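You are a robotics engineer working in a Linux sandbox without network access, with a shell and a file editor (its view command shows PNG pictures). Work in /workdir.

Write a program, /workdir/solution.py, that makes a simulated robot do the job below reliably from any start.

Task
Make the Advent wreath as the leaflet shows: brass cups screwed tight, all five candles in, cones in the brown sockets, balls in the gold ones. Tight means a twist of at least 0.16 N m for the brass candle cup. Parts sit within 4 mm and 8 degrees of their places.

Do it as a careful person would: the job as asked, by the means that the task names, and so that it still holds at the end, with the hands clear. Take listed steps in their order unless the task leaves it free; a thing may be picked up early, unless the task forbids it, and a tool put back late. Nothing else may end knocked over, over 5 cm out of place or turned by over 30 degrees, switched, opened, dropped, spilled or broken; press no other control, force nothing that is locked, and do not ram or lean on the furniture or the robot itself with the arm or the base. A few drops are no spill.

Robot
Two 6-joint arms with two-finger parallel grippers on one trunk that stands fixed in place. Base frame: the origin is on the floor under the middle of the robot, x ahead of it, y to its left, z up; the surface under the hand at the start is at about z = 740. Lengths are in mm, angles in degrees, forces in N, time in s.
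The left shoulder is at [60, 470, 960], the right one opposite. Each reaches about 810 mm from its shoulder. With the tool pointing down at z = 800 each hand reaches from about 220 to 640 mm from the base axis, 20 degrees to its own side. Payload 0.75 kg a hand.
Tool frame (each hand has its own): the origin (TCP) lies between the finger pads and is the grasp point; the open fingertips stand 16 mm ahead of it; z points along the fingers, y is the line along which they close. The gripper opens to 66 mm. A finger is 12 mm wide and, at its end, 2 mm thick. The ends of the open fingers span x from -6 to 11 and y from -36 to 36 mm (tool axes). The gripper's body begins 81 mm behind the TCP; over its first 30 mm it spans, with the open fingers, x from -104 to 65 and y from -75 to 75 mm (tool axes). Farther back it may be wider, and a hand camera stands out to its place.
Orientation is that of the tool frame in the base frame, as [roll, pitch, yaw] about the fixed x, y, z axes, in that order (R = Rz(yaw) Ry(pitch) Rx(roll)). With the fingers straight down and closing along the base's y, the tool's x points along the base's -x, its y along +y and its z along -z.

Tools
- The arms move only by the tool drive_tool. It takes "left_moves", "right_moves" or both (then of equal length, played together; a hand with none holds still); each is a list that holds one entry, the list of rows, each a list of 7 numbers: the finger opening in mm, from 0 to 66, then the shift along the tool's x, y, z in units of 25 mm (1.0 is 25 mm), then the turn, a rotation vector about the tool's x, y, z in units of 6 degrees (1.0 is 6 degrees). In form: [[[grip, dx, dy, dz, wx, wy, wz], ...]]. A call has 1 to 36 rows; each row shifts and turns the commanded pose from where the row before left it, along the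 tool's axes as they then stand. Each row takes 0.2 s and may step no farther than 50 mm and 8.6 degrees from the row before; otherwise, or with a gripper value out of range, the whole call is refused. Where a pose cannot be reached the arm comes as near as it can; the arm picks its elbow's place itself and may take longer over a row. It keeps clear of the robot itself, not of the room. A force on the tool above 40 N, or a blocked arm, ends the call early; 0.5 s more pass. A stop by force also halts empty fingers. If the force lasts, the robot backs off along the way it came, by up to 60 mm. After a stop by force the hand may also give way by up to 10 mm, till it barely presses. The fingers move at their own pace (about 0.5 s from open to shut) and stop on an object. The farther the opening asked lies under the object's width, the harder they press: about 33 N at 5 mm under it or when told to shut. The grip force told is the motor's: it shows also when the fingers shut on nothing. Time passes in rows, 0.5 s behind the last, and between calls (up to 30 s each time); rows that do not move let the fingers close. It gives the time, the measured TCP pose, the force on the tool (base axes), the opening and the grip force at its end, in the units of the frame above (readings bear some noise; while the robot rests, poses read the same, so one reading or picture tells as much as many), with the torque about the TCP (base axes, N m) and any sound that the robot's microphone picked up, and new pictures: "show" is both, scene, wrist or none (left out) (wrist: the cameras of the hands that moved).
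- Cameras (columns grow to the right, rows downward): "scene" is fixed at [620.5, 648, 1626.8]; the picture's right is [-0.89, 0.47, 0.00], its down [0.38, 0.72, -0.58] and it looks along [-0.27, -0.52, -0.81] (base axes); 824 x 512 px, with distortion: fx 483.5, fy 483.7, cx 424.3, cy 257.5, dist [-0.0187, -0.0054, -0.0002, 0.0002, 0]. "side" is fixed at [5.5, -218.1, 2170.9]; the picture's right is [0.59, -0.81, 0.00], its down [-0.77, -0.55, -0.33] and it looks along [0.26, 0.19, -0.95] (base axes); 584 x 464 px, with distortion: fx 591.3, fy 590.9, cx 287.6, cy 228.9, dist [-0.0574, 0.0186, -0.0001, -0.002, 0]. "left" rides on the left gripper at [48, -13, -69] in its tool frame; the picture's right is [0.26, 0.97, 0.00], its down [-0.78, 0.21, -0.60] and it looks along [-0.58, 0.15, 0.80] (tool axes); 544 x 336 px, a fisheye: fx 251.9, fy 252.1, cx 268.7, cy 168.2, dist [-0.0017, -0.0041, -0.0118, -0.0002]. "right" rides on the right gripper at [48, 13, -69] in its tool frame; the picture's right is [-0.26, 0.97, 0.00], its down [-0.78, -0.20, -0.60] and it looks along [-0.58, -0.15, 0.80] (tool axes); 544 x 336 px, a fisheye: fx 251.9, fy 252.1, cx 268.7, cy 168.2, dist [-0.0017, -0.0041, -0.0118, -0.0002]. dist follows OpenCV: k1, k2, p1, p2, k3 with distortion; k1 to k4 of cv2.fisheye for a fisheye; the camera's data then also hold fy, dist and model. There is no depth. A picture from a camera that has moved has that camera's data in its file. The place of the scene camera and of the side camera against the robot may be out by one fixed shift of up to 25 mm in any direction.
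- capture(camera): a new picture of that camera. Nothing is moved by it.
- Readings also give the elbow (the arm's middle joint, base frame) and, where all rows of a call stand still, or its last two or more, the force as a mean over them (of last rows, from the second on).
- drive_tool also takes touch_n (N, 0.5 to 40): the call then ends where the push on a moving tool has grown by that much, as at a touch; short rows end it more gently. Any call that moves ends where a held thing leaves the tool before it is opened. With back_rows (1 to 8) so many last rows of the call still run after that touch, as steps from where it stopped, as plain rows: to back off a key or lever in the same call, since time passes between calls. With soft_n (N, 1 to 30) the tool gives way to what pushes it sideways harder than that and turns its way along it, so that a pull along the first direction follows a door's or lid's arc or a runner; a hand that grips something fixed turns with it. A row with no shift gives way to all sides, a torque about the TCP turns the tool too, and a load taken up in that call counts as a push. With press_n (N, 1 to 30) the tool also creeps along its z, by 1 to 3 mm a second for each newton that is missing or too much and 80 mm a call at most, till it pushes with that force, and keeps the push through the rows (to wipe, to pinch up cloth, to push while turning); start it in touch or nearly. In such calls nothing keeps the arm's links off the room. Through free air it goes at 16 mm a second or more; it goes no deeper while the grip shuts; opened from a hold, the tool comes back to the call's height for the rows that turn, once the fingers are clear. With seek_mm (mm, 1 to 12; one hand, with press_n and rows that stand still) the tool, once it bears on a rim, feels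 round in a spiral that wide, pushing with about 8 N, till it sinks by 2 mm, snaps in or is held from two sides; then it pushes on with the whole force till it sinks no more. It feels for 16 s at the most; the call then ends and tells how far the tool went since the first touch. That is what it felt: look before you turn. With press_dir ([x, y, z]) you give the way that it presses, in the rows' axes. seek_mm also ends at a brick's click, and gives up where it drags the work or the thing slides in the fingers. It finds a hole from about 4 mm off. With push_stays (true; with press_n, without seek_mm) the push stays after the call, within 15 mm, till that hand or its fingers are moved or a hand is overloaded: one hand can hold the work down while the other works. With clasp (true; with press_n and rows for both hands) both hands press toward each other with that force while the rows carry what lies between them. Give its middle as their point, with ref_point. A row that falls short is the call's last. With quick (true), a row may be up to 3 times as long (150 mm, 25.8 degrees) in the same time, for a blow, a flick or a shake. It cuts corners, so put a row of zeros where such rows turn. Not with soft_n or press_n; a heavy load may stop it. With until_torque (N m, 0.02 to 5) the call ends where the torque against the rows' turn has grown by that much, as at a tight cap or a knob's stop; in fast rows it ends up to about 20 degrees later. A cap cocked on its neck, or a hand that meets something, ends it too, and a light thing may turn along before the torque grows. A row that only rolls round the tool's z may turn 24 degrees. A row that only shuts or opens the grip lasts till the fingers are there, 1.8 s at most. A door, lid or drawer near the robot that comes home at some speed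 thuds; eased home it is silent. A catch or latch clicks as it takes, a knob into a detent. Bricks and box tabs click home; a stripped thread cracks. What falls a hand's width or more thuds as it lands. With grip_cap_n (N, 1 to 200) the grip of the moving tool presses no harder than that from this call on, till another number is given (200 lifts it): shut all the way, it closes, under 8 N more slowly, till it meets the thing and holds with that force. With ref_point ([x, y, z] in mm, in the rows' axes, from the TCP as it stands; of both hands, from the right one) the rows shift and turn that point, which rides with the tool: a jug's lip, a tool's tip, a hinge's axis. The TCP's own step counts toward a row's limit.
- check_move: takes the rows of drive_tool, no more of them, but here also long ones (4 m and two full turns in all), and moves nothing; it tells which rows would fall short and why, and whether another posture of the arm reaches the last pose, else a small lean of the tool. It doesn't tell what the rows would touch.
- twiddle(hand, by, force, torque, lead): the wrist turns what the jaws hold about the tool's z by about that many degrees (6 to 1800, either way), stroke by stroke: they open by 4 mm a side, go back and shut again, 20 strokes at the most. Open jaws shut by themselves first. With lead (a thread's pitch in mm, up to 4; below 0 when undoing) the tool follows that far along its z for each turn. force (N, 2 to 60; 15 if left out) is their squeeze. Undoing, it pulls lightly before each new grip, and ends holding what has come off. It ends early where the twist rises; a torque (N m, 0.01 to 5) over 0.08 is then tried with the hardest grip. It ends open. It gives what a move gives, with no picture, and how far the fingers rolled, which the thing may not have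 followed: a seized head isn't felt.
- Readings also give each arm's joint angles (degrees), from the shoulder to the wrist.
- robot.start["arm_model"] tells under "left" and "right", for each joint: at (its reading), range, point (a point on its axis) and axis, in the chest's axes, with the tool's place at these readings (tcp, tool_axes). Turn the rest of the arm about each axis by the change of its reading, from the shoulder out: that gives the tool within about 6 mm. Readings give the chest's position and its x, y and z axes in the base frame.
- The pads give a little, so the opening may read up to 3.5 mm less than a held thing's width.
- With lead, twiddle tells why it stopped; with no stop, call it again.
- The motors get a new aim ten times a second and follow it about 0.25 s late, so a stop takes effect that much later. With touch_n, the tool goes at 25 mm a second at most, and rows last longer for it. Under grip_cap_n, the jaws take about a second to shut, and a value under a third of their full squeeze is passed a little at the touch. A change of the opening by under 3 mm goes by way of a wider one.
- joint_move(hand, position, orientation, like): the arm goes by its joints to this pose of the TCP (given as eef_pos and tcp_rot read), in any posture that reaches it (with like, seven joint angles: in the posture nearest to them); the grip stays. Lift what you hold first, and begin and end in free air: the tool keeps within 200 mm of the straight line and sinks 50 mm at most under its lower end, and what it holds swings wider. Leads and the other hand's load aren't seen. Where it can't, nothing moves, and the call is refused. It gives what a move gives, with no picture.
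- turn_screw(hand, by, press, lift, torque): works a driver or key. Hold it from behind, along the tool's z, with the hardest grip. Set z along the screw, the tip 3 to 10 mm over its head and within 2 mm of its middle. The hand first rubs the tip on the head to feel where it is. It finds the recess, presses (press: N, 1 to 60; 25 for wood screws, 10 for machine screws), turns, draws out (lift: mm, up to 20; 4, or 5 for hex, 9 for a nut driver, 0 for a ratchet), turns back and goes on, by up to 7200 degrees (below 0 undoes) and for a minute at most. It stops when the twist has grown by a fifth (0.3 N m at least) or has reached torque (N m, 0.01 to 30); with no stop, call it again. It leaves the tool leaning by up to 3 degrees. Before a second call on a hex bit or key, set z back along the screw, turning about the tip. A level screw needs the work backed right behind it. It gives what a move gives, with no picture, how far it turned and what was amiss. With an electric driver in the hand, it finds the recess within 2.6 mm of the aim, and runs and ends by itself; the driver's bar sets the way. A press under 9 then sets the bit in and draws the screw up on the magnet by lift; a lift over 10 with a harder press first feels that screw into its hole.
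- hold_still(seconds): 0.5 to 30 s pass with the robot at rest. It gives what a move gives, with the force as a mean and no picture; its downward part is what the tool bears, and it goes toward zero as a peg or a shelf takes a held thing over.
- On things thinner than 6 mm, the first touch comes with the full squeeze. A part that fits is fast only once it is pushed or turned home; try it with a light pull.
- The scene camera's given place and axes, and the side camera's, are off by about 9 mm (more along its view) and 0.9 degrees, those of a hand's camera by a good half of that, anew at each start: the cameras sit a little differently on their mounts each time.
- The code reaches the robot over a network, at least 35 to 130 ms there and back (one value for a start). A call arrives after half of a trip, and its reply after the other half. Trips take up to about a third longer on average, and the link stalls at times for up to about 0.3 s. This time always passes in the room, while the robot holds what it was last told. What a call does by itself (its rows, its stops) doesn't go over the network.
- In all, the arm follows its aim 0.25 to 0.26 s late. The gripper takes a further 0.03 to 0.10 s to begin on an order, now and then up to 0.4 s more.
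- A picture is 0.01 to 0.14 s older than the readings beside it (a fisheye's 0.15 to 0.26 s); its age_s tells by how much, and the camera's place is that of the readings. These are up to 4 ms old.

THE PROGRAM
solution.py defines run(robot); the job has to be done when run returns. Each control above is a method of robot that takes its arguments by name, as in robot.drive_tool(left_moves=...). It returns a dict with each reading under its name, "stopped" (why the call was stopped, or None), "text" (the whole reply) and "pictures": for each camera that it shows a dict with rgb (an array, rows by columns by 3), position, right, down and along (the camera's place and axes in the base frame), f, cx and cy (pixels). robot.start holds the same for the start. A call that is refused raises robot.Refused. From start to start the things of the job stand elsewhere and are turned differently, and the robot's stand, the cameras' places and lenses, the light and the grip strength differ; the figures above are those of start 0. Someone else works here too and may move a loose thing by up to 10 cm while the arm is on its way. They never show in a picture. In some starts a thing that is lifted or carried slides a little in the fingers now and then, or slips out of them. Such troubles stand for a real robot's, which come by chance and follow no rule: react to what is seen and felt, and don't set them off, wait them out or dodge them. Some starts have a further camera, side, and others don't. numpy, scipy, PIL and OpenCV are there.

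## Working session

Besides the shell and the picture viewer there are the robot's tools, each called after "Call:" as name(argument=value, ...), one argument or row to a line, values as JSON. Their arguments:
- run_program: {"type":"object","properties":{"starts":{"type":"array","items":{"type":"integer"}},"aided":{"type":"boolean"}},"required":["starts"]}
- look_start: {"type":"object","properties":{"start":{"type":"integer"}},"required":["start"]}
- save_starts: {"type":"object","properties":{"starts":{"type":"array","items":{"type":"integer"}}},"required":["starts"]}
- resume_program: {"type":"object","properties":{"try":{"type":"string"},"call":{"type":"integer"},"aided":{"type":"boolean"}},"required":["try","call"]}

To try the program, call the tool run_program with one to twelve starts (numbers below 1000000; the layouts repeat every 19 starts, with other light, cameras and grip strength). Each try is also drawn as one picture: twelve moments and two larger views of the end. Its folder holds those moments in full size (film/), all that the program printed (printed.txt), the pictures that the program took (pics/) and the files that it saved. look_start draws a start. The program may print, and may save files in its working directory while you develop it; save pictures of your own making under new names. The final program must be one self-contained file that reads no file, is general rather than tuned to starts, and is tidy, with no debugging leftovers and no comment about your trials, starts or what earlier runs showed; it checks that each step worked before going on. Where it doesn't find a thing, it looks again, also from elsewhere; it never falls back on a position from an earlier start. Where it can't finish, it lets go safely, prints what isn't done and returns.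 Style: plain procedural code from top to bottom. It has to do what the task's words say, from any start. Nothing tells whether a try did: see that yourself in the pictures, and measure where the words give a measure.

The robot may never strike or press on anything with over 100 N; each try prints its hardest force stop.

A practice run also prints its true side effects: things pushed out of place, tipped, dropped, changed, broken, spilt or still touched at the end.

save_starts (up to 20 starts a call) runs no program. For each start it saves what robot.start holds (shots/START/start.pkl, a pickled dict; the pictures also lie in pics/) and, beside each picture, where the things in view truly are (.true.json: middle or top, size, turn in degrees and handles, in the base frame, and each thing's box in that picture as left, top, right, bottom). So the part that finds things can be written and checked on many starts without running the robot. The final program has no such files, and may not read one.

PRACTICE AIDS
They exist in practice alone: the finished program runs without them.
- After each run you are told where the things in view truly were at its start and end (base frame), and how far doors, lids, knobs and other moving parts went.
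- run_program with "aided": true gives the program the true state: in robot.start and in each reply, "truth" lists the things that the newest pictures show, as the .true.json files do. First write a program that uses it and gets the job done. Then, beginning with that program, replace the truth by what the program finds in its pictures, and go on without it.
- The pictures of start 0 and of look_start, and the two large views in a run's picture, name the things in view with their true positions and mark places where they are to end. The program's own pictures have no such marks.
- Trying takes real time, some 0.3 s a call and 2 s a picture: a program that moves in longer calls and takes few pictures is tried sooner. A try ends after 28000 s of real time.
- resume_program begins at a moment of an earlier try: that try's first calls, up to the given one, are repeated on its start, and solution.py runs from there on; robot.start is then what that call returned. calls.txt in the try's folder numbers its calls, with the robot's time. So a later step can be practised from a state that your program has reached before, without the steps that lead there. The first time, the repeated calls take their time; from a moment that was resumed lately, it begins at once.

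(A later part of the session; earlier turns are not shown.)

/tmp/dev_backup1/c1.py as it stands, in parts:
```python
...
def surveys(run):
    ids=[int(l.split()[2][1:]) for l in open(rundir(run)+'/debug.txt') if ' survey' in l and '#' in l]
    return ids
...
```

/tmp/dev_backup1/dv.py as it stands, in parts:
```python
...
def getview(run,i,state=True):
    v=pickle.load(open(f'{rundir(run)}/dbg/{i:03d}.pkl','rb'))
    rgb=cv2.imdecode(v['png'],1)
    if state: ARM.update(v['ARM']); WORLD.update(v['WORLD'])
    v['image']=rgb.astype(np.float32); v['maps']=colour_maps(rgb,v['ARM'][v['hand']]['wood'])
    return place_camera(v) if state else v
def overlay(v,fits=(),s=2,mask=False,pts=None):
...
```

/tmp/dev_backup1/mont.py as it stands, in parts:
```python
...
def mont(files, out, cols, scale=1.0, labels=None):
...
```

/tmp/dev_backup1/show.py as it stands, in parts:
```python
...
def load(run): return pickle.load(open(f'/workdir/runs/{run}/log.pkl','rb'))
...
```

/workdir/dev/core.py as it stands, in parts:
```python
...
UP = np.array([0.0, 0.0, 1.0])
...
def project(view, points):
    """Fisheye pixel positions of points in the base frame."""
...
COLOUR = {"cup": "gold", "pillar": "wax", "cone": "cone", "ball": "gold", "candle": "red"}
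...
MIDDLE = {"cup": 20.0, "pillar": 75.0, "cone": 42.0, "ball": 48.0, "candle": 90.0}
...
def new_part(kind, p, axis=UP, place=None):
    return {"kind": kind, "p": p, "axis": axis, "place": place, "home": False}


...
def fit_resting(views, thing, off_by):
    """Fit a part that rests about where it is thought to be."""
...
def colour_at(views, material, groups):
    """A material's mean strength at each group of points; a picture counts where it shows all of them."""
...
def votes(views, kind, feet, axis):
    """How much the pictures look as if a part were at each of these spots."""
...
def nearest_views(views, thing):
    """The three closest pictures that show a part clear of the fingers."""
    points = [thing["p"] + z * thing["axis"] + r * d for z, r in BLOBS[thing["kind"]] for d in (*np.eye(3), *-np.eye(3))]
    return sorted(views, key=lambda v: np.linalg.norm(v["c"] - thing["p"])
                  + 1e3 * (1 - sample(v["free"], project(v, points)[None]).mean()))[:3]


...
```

```bash
cd /workdir/dev; cat p8_run.py p9_debug.py build.py ed.py; cat lg sm tries
```

```text
# ---------------------------------------------------------------- the job

STEPS = ("cup", "pillar", "cone", "ball", "candle")
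NAMES = {"cup": "brass cups screwed tight", "pillar": "pillar candle in the dish", "cone": "cones in the brown sockets",
         "ball": "balls in the gold sockets", "candle": "red candles in the cups"}


def unfinished(kind):
    parts = mounted(kind)
    return [k for k in BELONGS[kind] if k not in parts or not parts[k]["home"]]


def loose(kind):
    return [t for t in WORLD["things"] if t["kind"] == kind and t["place"] is None]


def carry(route, kind):
    if route is None:
        raise Trouble("no loose %s is within reach" % kind)
    hand, thing, angle, goal = route
    pick_up(hand, thing, angle)
    set_down(hand, goal) if goal["place"] is None else put_in(hand, goal["place"])


def next_cup():
    stud = bring_round(unfinished("cup"))
    if stud in mounted("cup"):
        screw_tight(mounted("cup")[stud])
    else:
        carry(best_route(loose("cup"), [stud]) or best_shift(loose("cup"), [stud]), "cup")


def next_part(kind):
    """Fill the place farthest from the loose parts; if no hand reaches both, pass a part on by way of a nearer place."""
    parts, supplier = mounted(kind), shoulder("left" if kind in PICKS else "right")
    for place in sorted(unfinished(kind), key=lambda k: (k not in parts, -np.linalg.norm(spot(k, 0) - supplier))):
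        route = best_route([parts[place]] if place in parts else loose(kind), [place])
        if route is None and place not in parts:
            stages = [k for k in BELONGS[kind] if best_route(loose(kind), [k]) and best_route([part_at(kind, k)], [place])]
            route = best_route([parts[k] for k in stages if k in parts], [place]) or best_route(loose(kind), stages)
        if route:
            return carry(route, kind)
    carry(best_shift(loose(kind), unfinished(kind)) or best_shift(loose(kind), BELONGS[kind]), kind)


def recover(trouble):
    """Free the hands and look at everything again."""
    print("Trouble:", trouble)
    DEBUG('TROUBLE', trouble)
    for hand in SIDE:
        free_hand(hand)
    survey()


def do_step(kind):
    """Work on one step of the leaflet till it is done, looking again after each trouble."""
    trouble = None
    for _ in range(30):
        try:
            if trouble:
                recover(trouble)
                trouble = None
            if not unfinished(kind):
                if kind == "cup":
                    turn_ring_to(0)
                return True
            next_cup() if kind == "cup" else next_part(kind)
        except Trouble as error:
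            trouble = error
            WORLD["troubles"] += 1
            if WORLD["troubles"] > 5:
                break
    print("Giving up:", trouble)
    return False


def run(robot):
    begin(robot)
    try:
        calibrate()
        WORLD.update({"ring at first": WORLD["ring"][1], "wall": WORLD["ring"][0][1] - WALL_FROM_RING, "troubles": 0})
        survey()
        for kind in DEBUG_STEPS():
            if not do_step(kind):
                break
        for hand in SIDE:
            free_hand(hand)
            park(hand)
    except Trouble as trouble:
        print("Trouble:", trouble)
    DEBUG('END')
    for kind in STEPS:
        if unfinished(kind):
            print("Not done: %s (%d missing)" % (NAMES[kind], len(unfinished(kind))))

# ---------------------------------------------------------------- debugging (not in the final program)
import pickle as _pickle, os as _os, time as _time
np.set_printoptions(suppress=True, linewidth=220, precision=2)
_N = [0]
_LOG = [None]
def DEBUG(*args):
    import copy
    if _LOG[0] is None: _LOG[0] = open('debug.txt', 'a', buffering=1)
    out = []; view = None; fits = []
    for a in args:
        if isinstance(a, dict) and 'image' in a: view = a
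        elif isinstance(a, dict) and 'good' in a:
            fits.append(a); out.append('[n%d s%.2f p%s sp%s]' % (a['count'], a['share'], a['p'].round(1), a['spread'][:3].round(1)))
        elif isinstance(a, (float, np.floating)): out.append('%.2f' % a)
        else: out.append(str(a))
    tag = ''
    if view is not None:
        if 'id' not in view:
            _N[0] += 1; view['id'] = _N[0]
        _os.makedirs('dbg', exist_ok=True)
        keep = {k: v for k, v in view.items() if k not in ('maps', 'free', 'depth', 'image')}
        keep['png'] = cv2.imencode('.png', view['image'].astype(np.uint8))[1]
        keep['fits'] = view['fits'] = view.get('fits', []) + [{k: f[k] for k in ('uv', 'good', 'p', 'R')} for f in fits]
        keep['ARM'] = copy.deepcopy({h: {k: v for k, v in a.items() if k != 'view'} for h, a in ARM.items()}); keep['WORLD'] = copy.deepcopy({k: v for k, v in WORLD.items() if k != 'robot'})
        keep['text'] = ' '.join(out)[:60]
        _pickle.dump(keep, open('dbg/%03d.pkl' % view['id'], 'wb')); tag = '#%d' % view['id']
    rb = WORLD.get('robot')
    _LOG[0].write('c%d t%.0f %s %s\n' % (getattr(rb, 'n', 0), getattr(rb, 't', 0), tag, ' '.join(out)))

class Spy:
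    def __init__(self, robot):
        self.robot = robot; self.start = robot.start; self.Refused = robot.Refused; self.n = 0; self.t = 0; self.truth = robot.start.get('truth')
        self.f = open('replies.txt', 'a', buffering=1); self.raw = open('raw.pkl', 'ab')
    def __getattr__(self, name):
        fn = getattr(self.robot, name)
        def call(**k):
            r = fn(**k); self.n += 1; self.t = r.get('t', self.t); self.last = r
            if r.get('truth'): self.truth = r['truth']
            if name != 'capture':
                _pickle.dump((self.n, name, k, {a: b for a, b in r.items() if a not in ('pictures', 'truth')}, {h: ARM[h].get('command') for h in ARM}), self.raw); self.raw.flush()
            hand = k.get('hand') or ('left' if 'left_moves' in k else 'right')
            extra = [l for l in r['text'].split('\n') if not l.startswith(('t:', 'left_', 'right_', 'chest', 'taken')) and 'joints allow' not in l]
            if name != 'capture':
                self.f.write('c%d t%.1f %s %s %s pos%s F%s T%s g%s/%s %s %s\n' % (self.n, self.t, name, hand, {a: (len(b[0]) if a.endswith('moves') else b) for a, b in k.items() if a != 'hand'},
                    r.get(hand + '_eef_pos'), r.get(hand + '_ft_force'), r.get(hand + '_wrist_torque'), r.get(hand + '_grip_width'), r.get(hand + '_gripper_force'), r.get('stopped') or '', extra or ''))
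            return r
        return call

def SOUNDS():
    return [l for l in WORLD['robot'].last['text'].split('\n') if 'sound' in l or 'heard' in l or 'click' in l] or ''
def TRUTH(p, r=25):
    return [(t['name'][:6], t['centre'], t['yaw'], t['tilt'], t['foot_top_z']) for t in WORLD['robot'].truth or [] if np.linalg.norm((np.array(t['centre']) - p)[:2]) < r or 'ring' in t['name']]

def DEBUG_STEPS():
    try: return eval(open('/workdir/dev/steps.txt').read()).get(int(_os.getcwd().split('start')[-1]), STEPS)
    except Exception: return STEPS
import sys,glob,os
os.chdir('/workdir/dev')
src=''.join(open(f).read() for f in sorted(glob.glob('p[1-9]_*.py')))
open('core.py','w').write(src)
if len(sys.argv)>1: src+="\n"+open("xlib.py").read()+"\n"+open(sys.argv[1]).read()
else: src=src.replace('def run(robot):','def _run(robot):')+'\ndef run(robot):\n    _run(Spy(robot))\n'
open('/workdir/solution.py','w').write(src)
import symtable,builtins
top=symtable.symtable(src,'solution.py','exec'); known={s.get_name() for s in top.get_symbols() if s.is_assigned() or s.is_imported() or s.is_namespace()}|set(dir(builtins)); used=set()
def walk(t):
    for s in t.get_symbols():
        if s.is_global() and s.is_referenced():
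            used.add(s.get_name())
            if s.get_name() not in known: print('UNDEFINED',s.get_name(),'in',t.get_name())
    for c in t.get_children(): walk(c)
walk(top)
un=[n for n in known-set(dir(builtins))-used if n!='run']
if un: print('unused',un)
def sub(f,a,b):
    s=open(f).read(); assert s.count(a)==1,(f,a,s.count(a)); open(f,'w').write(s.replace(a,b))
def cut(f,a,b,new):
    s=open(f).read(); i=s.index(a); j=s.index(b,i+1) if b else len(s); open(f,'w').write(s[:i]+new+s[j:])
#!/bin/bash
# lg RUN [pattern to exclude]
f=$(ls -d /workdir/runs/$1* | head -1)/debug.txt
grep -v -E -e ' cal |survey|seated\?|follow|  part |   miss' ${2:+-e "$2"} $f | sed -E 's/np.float64//g; s/ +/ /g; s/\[ /[/g' | cut -c1-${3:-220}
#!/bin/bash
# sm RUN [extra exclude] [width]: one line per part
./lg $1 " ring |locate|routes|box|leaflet|held|lower|push|stroke${2:+|$2}" 150 | cut -d' ' -f1,3- | sed -E 's/\[\(.fir wr.*//; s/sp\[[^]]*\]//' | awk '{printf "%s; ", $0} /placed|TROUBLE|tight/{print ""}' | sed -E 's/c[0-9]+ try [a-z]+ /t/g; s/c[0-9]+ (gripped|place) /\1 /g' | cut -c1-${3:-330}
#!/bin/bash
# tries RUN kind : per start, the outcome of each try
for d in /workdir/runs/$1_start*; do echo -n "${d##*start}: "; grep -E " try $2|place (left|right) $2|TROUBLE|  press" $d/debug.txt | sed -E 's/ +/ /g; s/\[ /[/; s/[][]//g' | awk -v k=$2 '/ place /{on=1; printf "|%s%s ", substr($4,1,1),$6} /TROUBLE/{if(on)printf "T! "; on=0} / press/{if(k=="cup")printf "s"} / try /{printf "%.0f,%.0f,%.1f ", $5,$6,-$7}' | cut -c1-${3:-330}; echo; done | grep -v '^$'
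```

```bash
cd /workdir/dev; cat dv.py zz.py s1.py g4.py; ls /workdir /workdir/runs | head -80; ls /workdir/shots | tr '\n' ' '
```

```text
import sys,pickle,cv2,numpy as np,glob
import core; from core import *
from mont import mont
def rundir(r): return sorted(glob.glob(f'/workdir/runs/{r}*'))[0]
def getview(run,i,state=True):
    v=pickle.load(open(f'{rundir(run)}/dbg/{i:03d}.pkl','rb'))
    rgb=cv2.imdecode(v['png'],1)
    if state: ARM.update(v['ARM']); WORLD.update(v['WORLD'])
    v['image']=rgb.astype(np.float32); v['maps']=colour_maps(rgb,v['ARM'][v['hand']]['wood'])
    return place_camera(v) if state else v
def overlay(v,fits=(),s=2,mask=False,pts=None):
    im=cv2.resize(v['image'].astype(np.uint8)[:,:,::-1],None,fx=s,fy=s,interpolation=cv2.INTER_CUBIC)
    im=np.ascontiguousarray((255*(im/255.)**.7).astype(np.uint8))
    if mask:
        cs,_=cv2.findContours(cv2.resize(v['free'],None,fx=s,fy=s,interpolation=cv2.INTER_NEAREST),cv2.RETR_LIST,cv2.CHAIN_APPROX_NONE); cv2.drawContours(im,cs,-1,(255,0,255),1)
    for F in fits:
        for p,g in zip(F['uv'],F['good']): cv2.circle(im,tuple(int(x) for x in np.round((p+.5)*s-.5)),1,(255,255,0) if g else (0,0,255),-1)
    if pts is not None:
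        for p in project(v,pts): cv2.circle(im,tuple(int(x) for x in np.round((p+.5)*s-.5)),1,(0,255,0),-1)
    return im
if __name__=='__main__':
    run,cols,s=sys.argv[1],int(sys.argv[2]),float(sys.argv[3]); ims=[];lab=[]
    for a in sys.argv[4:]:
        v=getview(run,int(a.rstrip('mr'))); ims.append(overlay(v,() if a.endswith('r') else v['fits'],s,a.endswith('m'))); lab.append(a+' '+v['text'][:30])
    mont(ims,'/workdir/v/m1.png',cols,1,lab)
# zz.py RUN x0 y0 x1 y1 scale ids...  (crop; suffix r = raw)
from dv import *
run=sys.argv[1]; x0,y0,x1,y1=map(int,sys.argv[2:6]); s=float(sys.argv[6]); ims=[];lab=[]
for a in sys.argv[7:]:
    v=getview(run,int(a.rstrip('mr'))); im=overlay(v,() if a.endswith('r') else v['fits'],s,a.endswith('m'))
    ims.append(np.ascontiguousarray(im[int(y0*s):int(y1*s),int(x0*s):int(x1*s)])); lab.append(a)
mont(ims,'/workdir/v/m1.png',max(1,min(len(ims),int(1600/((x1-x0)*s)))),1,lab)
from c1 import *
import time
def D(*a):
    if a[0] in ('part','box','leaflet'): print('  ',*[np.round(x,2) if isinstance(x,(float,np.floating)) else x for x in a])
core.DEBUG=D
for run in sys.argv[1:]:
    s=int(run.split('start')[1])%19; T=truth(s); print(run)
    vs=[getview(run,i) for i in surveys(run)]; WORLD.update(things=[],boxes={}); vs=[place_camera(v) for v in vs]
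    t=time.time(); find_leaflet(vs); find_boxes(vs); t1=time.time(); list_parts(vs); print('time',t1-t,time.time()-t1,[ (t['kind'],t['place']) for t in WORLD['things'] if t['place'] is not None])
    print('miss',[(t['name'][:9],t['centre']) for t in T if 'ring' not in t['name'] and min(np.linalg.norm((u['p']+30*u['axis'])[:2]-t['centre'][:2]) for u in WORLD['things'])>12])
from c1 import *
core.DEBUG=lambda *a:None
run,kind=sys.argv[1:3]
i=max(int(l.split('#')[1].split()[0]) for l in open(rundir(run)+'/debug.txt') if 'surveyed' in l); getview(run,i)
print(WORLD['leaflet'][0],[(t['kind'],t['p'].round(),t['axis'].round(1)) for t in WORLD['things'] if t['place'] is None and t['kind'] in (kind,'candle')][:6])
for th in loose(kind):
  for h in SIDE:
    for a in (ANGLES[kind] if standing(th) else SHIFT_ANGLES):
        cl=clearance_gauge(h,narrow(kind),(th,)); o=[]
        for R in attitudes(h,th,a):
            q=joints_for(h,grip_point(th,R),R); o.append('-' if q is None else '%d'%cl(q))
        if o and set(o)!={'-'}: print(h,a,' '.join(o),choose_grasp(h,th,a) is not None)
/workdir:
dev
mont.py
pics
runs
shots
solution.py
start0
tr.py
v

/workdir/runs:
002_start0
003_start0
004_start0
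004_start1
004_start3
005_start0
006_start1
006_start2
006_start5
007_start2
007_start5
007_start9
008_start5
009_start5
010_start0
010_start9
011_start0
011_start9
012_start0
012_start3
013_start0
013_start3
014_start0
014_start1
014_start2
014_start3
014_start5
015_start0
015_start1
015_start3
015_start5
016_start0
016_start1
016_start2
016_start3
016_start4
016_start5
016_start6
016_start7
0 1 10 11 12 13 14 15 16 17 18 2 3 4 5 6 7 8 9 
```

View /workdir/start0/pics/000_scene.png

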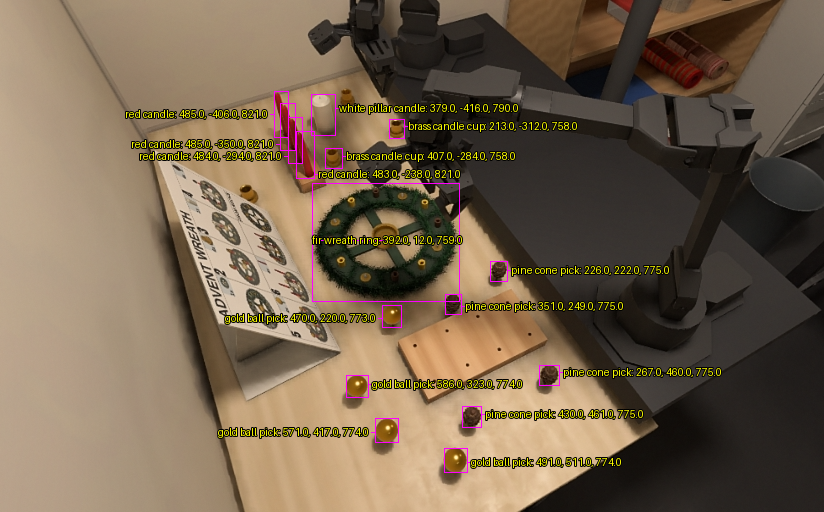

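```bash
cd /workdir/dev; cat c1.py; python3 - <<'E'
import json,glob
for s in range(19):
    seen={}
    for f in glob.glob(f'/workdir/shots/{s}/pics/*.true.json'):
        d=json.load(open(f)); d=d if isinstance(d,list) else d.get('things',d)
        for t in d: seen[(t['name'],tuple(t['centre']))]=t
    out=[]
    for (n,c),t in sorted(seen.items()):
        k={'brass':'U','fir w':'R','gold ':'B','pine ':'C','red c':'K','white':'P'}[n[:5]]
        fl=''
        if t.get('tilt',0)>5: fl+='~%d'%t['tilt']
        if k in 'BC' and t['foot_top_z'][0]>742: fl+='^'
        out.append('%s%d,%d%s'%(k,c[0],c[1],fl))
    print(s,' '.join(out))
E
```

```text
from dv import *
import os; sys.path.insert(0,'/workdir'); from tr import truth
def surveys(run):
    ids=[int(l.split()[2][1:]) for l in open(rundir(run)+'/debug.txt') if ' survey' in l and '#' in l]
    return ids
def chroma(v):
    x=cv2.GaussianBlur(v['image'],(0,0),0.7)/np.float32(ARM[v['hand']]['wood'])+0.05
    return np.log(x[...,0]/x[...,1]),np.log(x[...,1]/x[...,2]),x.mean(2)
RUNS=['006_start1','006_start2','007_start5','011_start9','011_start0']
if __name__=='__main__':
  ims=[]
  for run in RUNS:
    s=int(run.split('start')[1]); T=truth(s); P=np.array([t['centre'] for t in T if 'pillar' in t['name']][0])
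    vs=[getview(run,i) for i in surveys(run)]
    vs=sorted([v for v in vs if shows(v,'pillar',np.r_[P[:2],740])],key=lambda v:np.linalg.norm(v['c']-P))[:2]
    row=[]
    for v in vs+vs[:1]*(2-len(vs)):
        u=project(v,P).round().astype(int); w,y,l=chroma(v)
        def crop(a): return cv2.resize(cv2.getRectSubPix(np.float32(a),(90,90),(float(u[0]),float(u[1]))),None,fx=2,fy=2)
        g=lambda a:np.repeat(np.clip(crop(a),0,255)[...,None],3,2)
        row+=[np.dstack([crop(v['image'][:,:,k]) for k in (2,1,0)]),g(128+w*800),g(128+y*600),g(l*128)]
    ims.append(np.hstack(row)); print(run,ARM['right']['wood'],ARM['left']['wood'])
  cv2.imwrite('/workdir/v/m1.png',np.vstack(ims))
0 U213,-312 U407,-284 R392,12 B470,220 B491,511 B571,417 B586,323 C226,222 C267,460 C351,249 C430,461 K483,-238 K484,-294 K485,-406 K485,-350 P379,-416
1 U239,-235 U344,-350 R373,-17 B234,465 B258,209 B362,184 B483,196 C356,427 C456,272 C572,395 C587,319 K514,-253 K517,-309 K521,-365 K524,-421 P389,-481
2 U342,-311 U356,-524 R426,-64 B304,212 B427,407 B491,162 B571,153 C404,160 C506,349 C536,272 C593,298 K503,-277 K508,-333 K513,-389 K518,-445 P667,-452
3 U347,-437 U417,-362 R426,-67 B275,385 B293,160 B568,160 B682,238 C296,450 C464,143 C578,302 C656,313 K522,-272 K523,-328 K525,-384 K527,-440 P610,-386
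4 U276,-478 U613,-323 R409,-50 B345,409 B505,240^ B592,208 B650,304 C228,353 C321,180 C510,168 C628,382 K516,-271 K517,-327 K518,-383 K519,-439 P397,-422
5 U314,-317 U398,-604 R409,-99 B317,132~70 B453,329 B602,152 B612,261 C328,330 C339,391 C380,110 C522,344 K523,-326 K524,-494 K524,-438 K524,-382 P289,-610
6 U216,-405 U393,-275 R352,-9 B292,230 B383,194 B477,511 B481,288 C257,513 C344,485 C444,186 C597,417 K469,-427 K476,-372 K484,-316 K492,-261 P366,-406
7 U291,-236 U347,-419 R431,-3 B400,216 B408,484 B478,221 B483,451 C294,485 C344,217 C595,228 C600,302 K577,-236 K586,-291 K595,-347 K605,-402 P486,-379
8 U326,-470 U426,-454 R377,-67 B534,206 B624,426 B642,154 B688,268 C234,389 C384,145 C395,421 C458,396 K525,-439 K525,-383 K525,-327 K525,-271 P251,-561
9 U331,-510 U367,-366 R398,-10 B278,249 B427,213 B462,416 B496,303 C257,398 C338,232 C494,189 C599,395 K448,-410 K451,-354 K455,-298 K459,-242 P223,-459
10 U242,-242 U308,-446 R355,-9 B243,270^ B272,189 B453,204 B513,439 C321,472 C387,396 C530,302 C540,200 K502,-232 K513,-287 K523,-342 K533,-397 P206,-407
11 U291,-359 U592,-481 R364,-113 B352,100 B502,325 B553,174 B578,292 C200,88 C340,371 C372,300 C451,261^ K472,-328 K473,-384 K474,-440 K476,-496 P371,-494
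12 U395,-282 U428,-455 R435,-65 B270,138 B301,421 B353,161 B530,144 C381,426 C590,358 C649,250 C653,327 K525,-320 K530,-376 K534,-432 K539,-488 P302,-492
13 U309,-589 U412,-393 R386,-63 B348,149 B386,418 B467,427 B571,264 C288,158 C449,148 C575,423 C579,197 K526,-273 K535,-329 K543,-384 K551,-439 P332,-401
14 U319,-545 U430,-266 R415,-55 B287,239^ B297,359 B491,162 B568,265 C277,157 C395,379 C431,163 C592,343 K503,-461 K503,-405 K503,-349 K503,-293 P417,-403
15 U397,-263 U617,-393 R375,-46 B488,164 B501,435 B537,273 B596,192 C255,403 C284,175 C378,157 C529,360 K517,-302 K518,-470 K518,-414 K518,-358 P347,-396
16 U245,-363 U293,-437 R427,-62 B414,149 B495,405 B598,158 B618,286 C297,156 C297,433 C419,422 C502,153 K515,-462 K518,-406 K522,-350 K525,-294 P430,-307
17 U281,-308 U355,-272 R439,-51 B224,193 B396,409 B586,246 B662,300 C330,451 C402,173 C484,210 C580,168 K525,-439 K525,-383 K525,-327 K525,-271 P402,-498
18 U399,-496 U429,-273 R417,-66 B269,418 B421,166 B494,173 B613,357 C292,159 C486,423 C547,409 C648,231 K515,-454 K519,-398 K522,-342 K525,-286 P439,-413
```

```bash
cd /workdir/dev; grep -h -E "turned|lifted|ring turn" /workdir/runs/016_start{2,3,7}/debug.txt | sed -E 's/ +/ /g' | cut -c1-170 | head -24; grep -E "surveyed| survey| part |leaflet" /workdir/runs/016_start3/debug.txt | head -34 | cut -c1-130 | grep -v ' survey$'
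```

```text
c469 t786 ring turn -1.99 -90.00 [('fir wr', [439.0, -52.0, 759.0], -93.0, 0, [740.0, 778.0])]
c488 t806 lifted 59.70 [ 0. -0.7 -8. 0.08 -0.04 -0.01] [-2.03 -2.58 0.3 ]
c489 t808 turned -45.00 59.60 [-2.6 -2.3 -8.9 0.04 -0.1 0.08] [-1.35 -1.43 3.3 ] [0.4 0.06 0. ]
c494 t813 ring turn -49.42 -42.58 [('fir wr', [438.0, -53.0, 759.0], -140.0, 0, [740.0, 778.0])]
c506 t826 lifted 61.80 [-2.2 -1.2 -6.9 0.06 -0.09 0.01] [-2.1 -2.97 0.41]
c507 t828 turned -42.58 59.80 [ 4.2 2.6 -6.6 -0.05 0.14 0.05] [ 1.72 -2.18 1. ] [1.78 0.64 0. ]
c515 t838 ring turn -77.82 -14.17 [('fir wr', [438.0, -56.0, 759.0], -169.0, 0, [740.0, 778.0])]
c530 t854 lifted 59.70 [ 3.4 2.5 -8. 0.05 -0.03 0.01] [-2.18 -2.49 0.12]
c531 t856 turned -14.17 59.80 [-2.4 -3. -5. -0.12 -0.03 0.03] [-1.92 0.73 0.74] [2.22 4.13 0. ]
c536 t860 ring turn -93.81 1.82 [('fir wr', [438.0, -53.0, 759.0], 175.0, 0, [740.0, 778.0])]
c601 t970 ring turn -93.50 93.50 [('fir wr', [438.0, -52.0, 759.0], 176.0, 0, [740.0, 778.0])]
c618 t988 lifted 61.80 [ 2.3 3. -8. 0.27 0.02 -0.07] [-1.58 -1.88 0.03]
c619 t990 turned 46.75 60.70 [ 6.7 5.2 -4.2 -0.09 0.1 -0.17] [-1.11 -4.19 0.21] [ 0.93 -0.05 0. ]
c627 t1000 ring turn -82.84 82.84 [('fir wr', [441.0, -48.0, 759.0], -174.0, 0, [740.0, 778.0])]
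c645 t1019 lifted 60.70 [ 3.7 3.5 -5.4 0.13 0.04 -0.11] [-1.68 -1.8 0.23]
c646 t1022 turned 41.42 54.50 [ 4.4 3.3 -2.1 -0.09 0.17 0.06] [ -1.16 -12.05 0.63] [-1.55 -4.23 0. ]
c654 t1032 ring turn -76.09 76.09 [('fir wr', [449.0, -39.0, 759.0], -167.0, 0, [740.0, 778.0])]
c672 t1051 lifted 59.60 [ 0.1 0.3 -7.7 0.26 -0.01 -0.02] [-1.67 -2.28 -0.11]
c673 t1053 turned 38.04 57.90 [ 8.5 7.4 -0.8 -0.02 0.25 -0.33] [ -9.74 -18.33 -0.36] [ -9.13 -13.82 0. ]
c681 t1063 ring turn -69.22 69.22 [('fir wr', [446.0, -43.0, 759.0], -160.0, 0, [740.0, 778.0])]
c697 t1080 lifted 59.90 [-3.5 -2.3 -8.8 0.14 0.04 0. ] [-1.71 -2.08 1.97]
c698 t1082 turned 34.61 57.90 [ 6.1 6.2 -5.2 -0.14 0.01 -0.35] [ -6.17 -13.94 1.98] [-6.29 -9.32 0. ]
c706 t1092 ring turn -66.29 66.29 [('fir wr', [446.0, -45.0, 759.0], -157.0, 0, [740.0, 778.0])]
c726 t1113 lifted 61.10 [ 3.3 4.1 -7.4 0.25 0.02 -0.01] [-2.13 -2.07 0.32]
c97 t123  leaflet [666. -20. 740.] -3.00 71.81
c97 t123  part candle [ 521.17 -385.22  745.97] [0. 0. 1.] 0.97 0.82
c97 t123  part ball [278.16 382.54 739.78] [0. 0. 1.] 0.79 0.74
c97 t123  part cup [ 346.8  -436.95  739.68] [0. 0. 1.] 0.82 0.74
c97 t123  part cone [466.25 139.09 740.3 ] [0. 0. 1.] 0.84 0.70
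c97 t123  part candle [ 524.37 -328.96  745.97] [0. 0. 1.] 0.81 0.68
c97 t123  part cone [582.43 297.35 740.44] [0. 0. 1.] 0.82 0.67
c97 t123  part cone [299.96 447.83 740.17] [0. 0. 1.] 0.89 0.65
c97 t123  part cup [ 415.5  -364.42  739.74] [0. 0. 1.] 0.69 0.64
c97 t123  part ball [684.38 232.75 739.75] [0. 0. 1.] 0.74 0.63
c97 t123  part ball [296.16 157.13 739.91] [0. 0. 1.] 0.68 0.62
c97 t123  part ball [569.05 154.99 739.37] [0. 0. 1.] 0.74 0.60
c97 t123  part cone [660.37 308.47 740.16] [0. 0. 1.] 0.72 0.56
c97 t123  part candle [ 521.59 -438.62  745.93] [0. 0. 1.] 0.63 0.56
c97 t123  part candle [ 528.21 -273.35  745.94] [0. 0. 1.] 0.62 0.51
c97 t123  part cup [ 691.54 -284.83  740.05] [0. 0. 1.] 0.54 0.46
c97 t123  part cup [ 256.86 -329.97  739.77] [0. 0. 1.] 0.54 0.34
c97 t123  part pillar [ 673.78 -163.64  763.66] [-0.12  0.99  0.02] 0.43 0.22
c97 t123 #30 surveyed
```

```bash
cd /workdir/dev; cat > k4.py <<'E'
from c1 import *
core.DEBUG=lambda *a:None
run=sys.argv[1]; P=np.array(eval(sys.argv[2]),float); kind=sys.argv[3]
ids=surveys(run)[:12]; vs=[getview(run,i) for i in ids]
th=new_part(kind,P); near=nearest_views(vs,th); ims=[]
for v in near:
    F=fit_resting([v],th,3); print(v['id'],F['share'],F['count'],votes([v],kind,P[None],UP), v['c'])
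    u=project(v,P+40*UP).round().astype(int)
    im=overlay(v,[F],2); m=np.repeat(cv2.resize(v['maps'][COLOUR[kind]],None,fx=2,fy=2)[...,None],3,2)*255
    for a in (im,m.astype(np.uint8)):
        ims.append(cv2.getRectSubPix(a,(260,260),(2.*u[0],2.*u[1])))
print(votes(vs,kind,P[None],UP),colour_at(vs,COLOUR[kind],(P+MIDDLE[kind]*UP)[None,None]))
mont(ims,'/workdir/v/m1.png',6,1,['']*len(ims))
E
python3 k4.py 016_start3 "610,-386,740" pillar
```

```text
28 0.7666666666666667 92 [0.25] [ 423.78 -442.65 1067.7 ]
27 0.6578947368421053 75 [0.25] [ 408.29 -261.66 1068.65]
29 0.7032967032967034 64 [0.1] [ 268.78 -452.18 1076.91]
[0.25] [0.6]
```

View /workdir/v/m1.png

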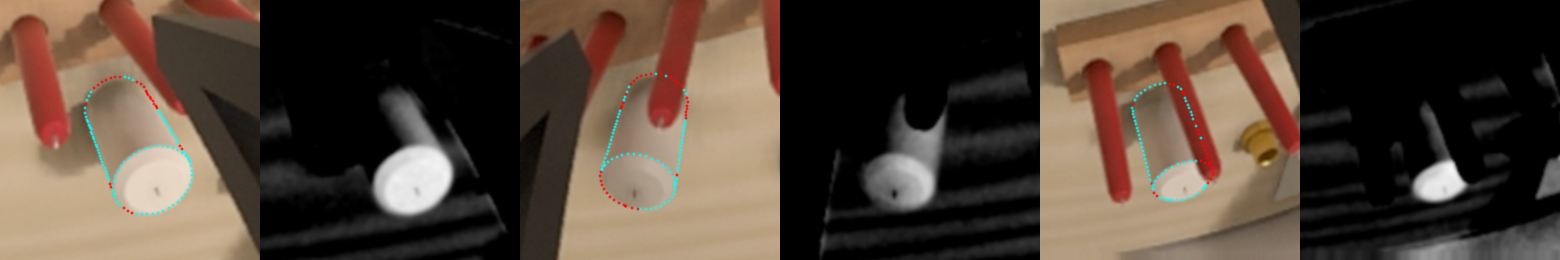

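```bash
cd /workdir/runs; for d in 01[3-6]_start*; do echo -n "$d: "; grep -E " part pillar" $d/debug.txt | head -3 | awk '{printf "%s/%s  ", $(NF-1), $NF}'; echo; done; grep -h " part " 01[4-6]_start*/debug.txt | awk '{k=$4; if($NF<0.3) print k,$(NF-1),$NF}' | sort | uniq -c | head -30
```

```text
013_start0: 0.89/0.43  0.83/0.47  0.82/0.43  
013_start3: 0.41/0.17  0.40/0.18  0.38/0.16  
014_start0: 0.87/0.42  0.84/0.48  0.82/0.44  
014_start1: 0.85/0.34  0.65/0.30  
014_start2: 0.85/0.26  
014_start3: 0.40/0.16  0.42/0.18  0.38/0.16  
014_start5: 0.58/0.27  0.69/0.30  0.37/0.17  
015_start0: 0.88/0.42  0.84/0.48  0.83/0.44  
015_start1: 0.90/0.36  
015_start3: 0.46/0.14  0.50/0.17  0.40/0.19  
015_start5: 0.61/0.26  0.67/0.28  0.88/0.26  
016_start0: 0.88/0.43  0.40/0.17  0.49/0.30  
016_start1: 0.84/0.33  0.88/0.44  0.88/0.31  
016_start2: 0.85/0.26  0.83/0.30  
016_start3: 0.43/0.22  0.42/0.18  0.45/0.19  
016_start4: 0.88/0.54  
016_start5: 0.55/0.25  
016_start6: 0.88/0.38  0.38/0.18  0.43/0.28  
016_start7: 0.88/0.43  0.87/0.41  0.80/0.43  
      1 ball 0.17 0.12
      1 ball 0.29 0.09
      1 ball 0.32 0.20
      1 ball 0.33 0.28
      1 ball 0.39 0.27
      1 ball 0.40 0.21
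      1 ball 0.41 0.29
      1 candle 0.37 0.29
      1 cup 0.24 0.14
      1 cup 0.44 0.26
      1 cup 0.50 0.29
      1 pillar 0.37 0.16
      1 pillar 0.37 0.17
      1 pillar 0.38 0.16
      1 pillar 0.38 0.18
      1 pillar 0.39 0.17
      1 pillar 0.40 0.16
      1 pillar 0.40 0.17
      1 pillar 0.40 0.19
      2 pillar 0.42 0.18
      1 pillar 0.43 0.22
      1 pillar 0.43 0.28
      1 pillar 0.44 0.17
      1 pillar 0.44 0.29
      1 pillar 0.45 0.16
      1 pillar 0.45 0.19
      1 pillar 0.45 0.22
      1 pillar 0.46 0.14
      1 pillar 0.49 0.29
      1 pillar 0.50 0.17
```

```bash
cd /workdir/runs; for d in 014_start5 015_start3 016_start0 016_start6 016_start5; do echo $d; grep -E " part pillar| leaflet" $d/debug.txt | sed -E 's/ +/ /g' | cut -c1-90 | tail -6; done; ls 016_start0; tail -30 016_start0/printed.txt | cut -c1-200
```

```text
014_start5
c97 t114 leaflet [ 666. -170. 740.] 3.00 60.18
c97 t114 part pillar [ 288.7 -606.97 740.24] [0. 0. 1.] 0.58 0.27
c242 t291 leaflet [ 666. -170. 740.] 3.00 52.74
c242 t291 part pillar [ 290.8 -607.01 739.11] [0. 0. 1.] 0.69 0.30
c287 t369 leaflet [ 660. -170. 740.] 3.00 66.00
c287 t369 part pillar [ 674.42 -128.18 764.51] [-0.14 -0.99 0.01] 0.37 0.17
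015_start3
c97 t120 leaflet [666. -20. 740.] -3.00 71.13
c97 t120 part pillar [303.28 -44.8 759.89] [0. 0. 1.] 0.46 0.14
c235 t345 leaflet [666. -20. 740.] -3.00 52.52
c235 t345 part pillar [394.88 -22.47 740.09] [0. 0. 1.] 0.50 0.17
c280 t424 leaflet [666. -20. 740.] -3.00 83.96
c280 t424 part pillar [ 674.17 -163.89 762.91] [-0.12 0.99 0.02] 0.40 0.19
016_start0
c1898 t2150 leaflet [606. 20. 740.] 3.00 61.14
c1898 t2150 part pillar [399.53 90.57 785.84] [-0.7 -0.68 -0.22] 0.45 0.22
c2179 t2427 leaflet [606. 20. 740.] 3.00 42.77
c2179 t2427 part pillar [329.86 24.11 764.62] [0.71 0.67 0.19] 0.52 0.31
c2494 t2755 leaflet [606. 20. 740.] 3.00 58.02
c2494 t2755 part pillar [399.76 91.47 776.18] [-0.71 -0.7 -0.08] 0.51 0.34
016_start6
c1518 t1899 leaflet [618. 50. 740.] 0.00 54.68
c1518 t1899 part pillar [354.14 -18.45 788.99] [ 0.5 0.86 -0.06] 0.49 0.29
c1587 t2007 leaflet [618. 50. 740.] 0.00 47.76
c1587 t2007 part pillar [391.84 50.53 739.93] [0. 0. 1.] 0.39 0.17
c1849 t2296 leaflet [618. 50. 740.] 0.00 63.81
c1849 t2296 part pillar [410.07 80.42 787.15] [-0.48 -0.88 0.01] 0.44 0.29
016_start5
c97 t117 part pillar [ 288.9 -606.99 740.29] [0. 0. 1.] 0.55 0.25
c997 t1296 leaflet [ 666. -170. 740.] 3.00 51.54
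c1037 t1358 leaflet [ 660. -170. 740.] 3.00 63.53
c1077 t1411 leaflet [ 666. -170. 740.] 3.00 59.67
c1117 t1462 leaflet [ 666. -170. 740.] 3.00 50.59
c1157 t1522 leaflet [ 666. -170. 740.] 3.00 64.40
calls.txt
dbg
debug.txt
film
film.png
pics
printed.txt
raw.pkl
replies.txt
solution.py
Trouble: the candle did not go into its place
Trouble: the candle did not go into its place
Trouble: the candle did not go into its place
Trouble: the candle did not go into its place
Trouble: the candle did not go into its place
Giving up: the candle did not go into its place
Not done: pillar candle in the dish (1 missing)
Not done: red candles in the cups (4 missing)
```

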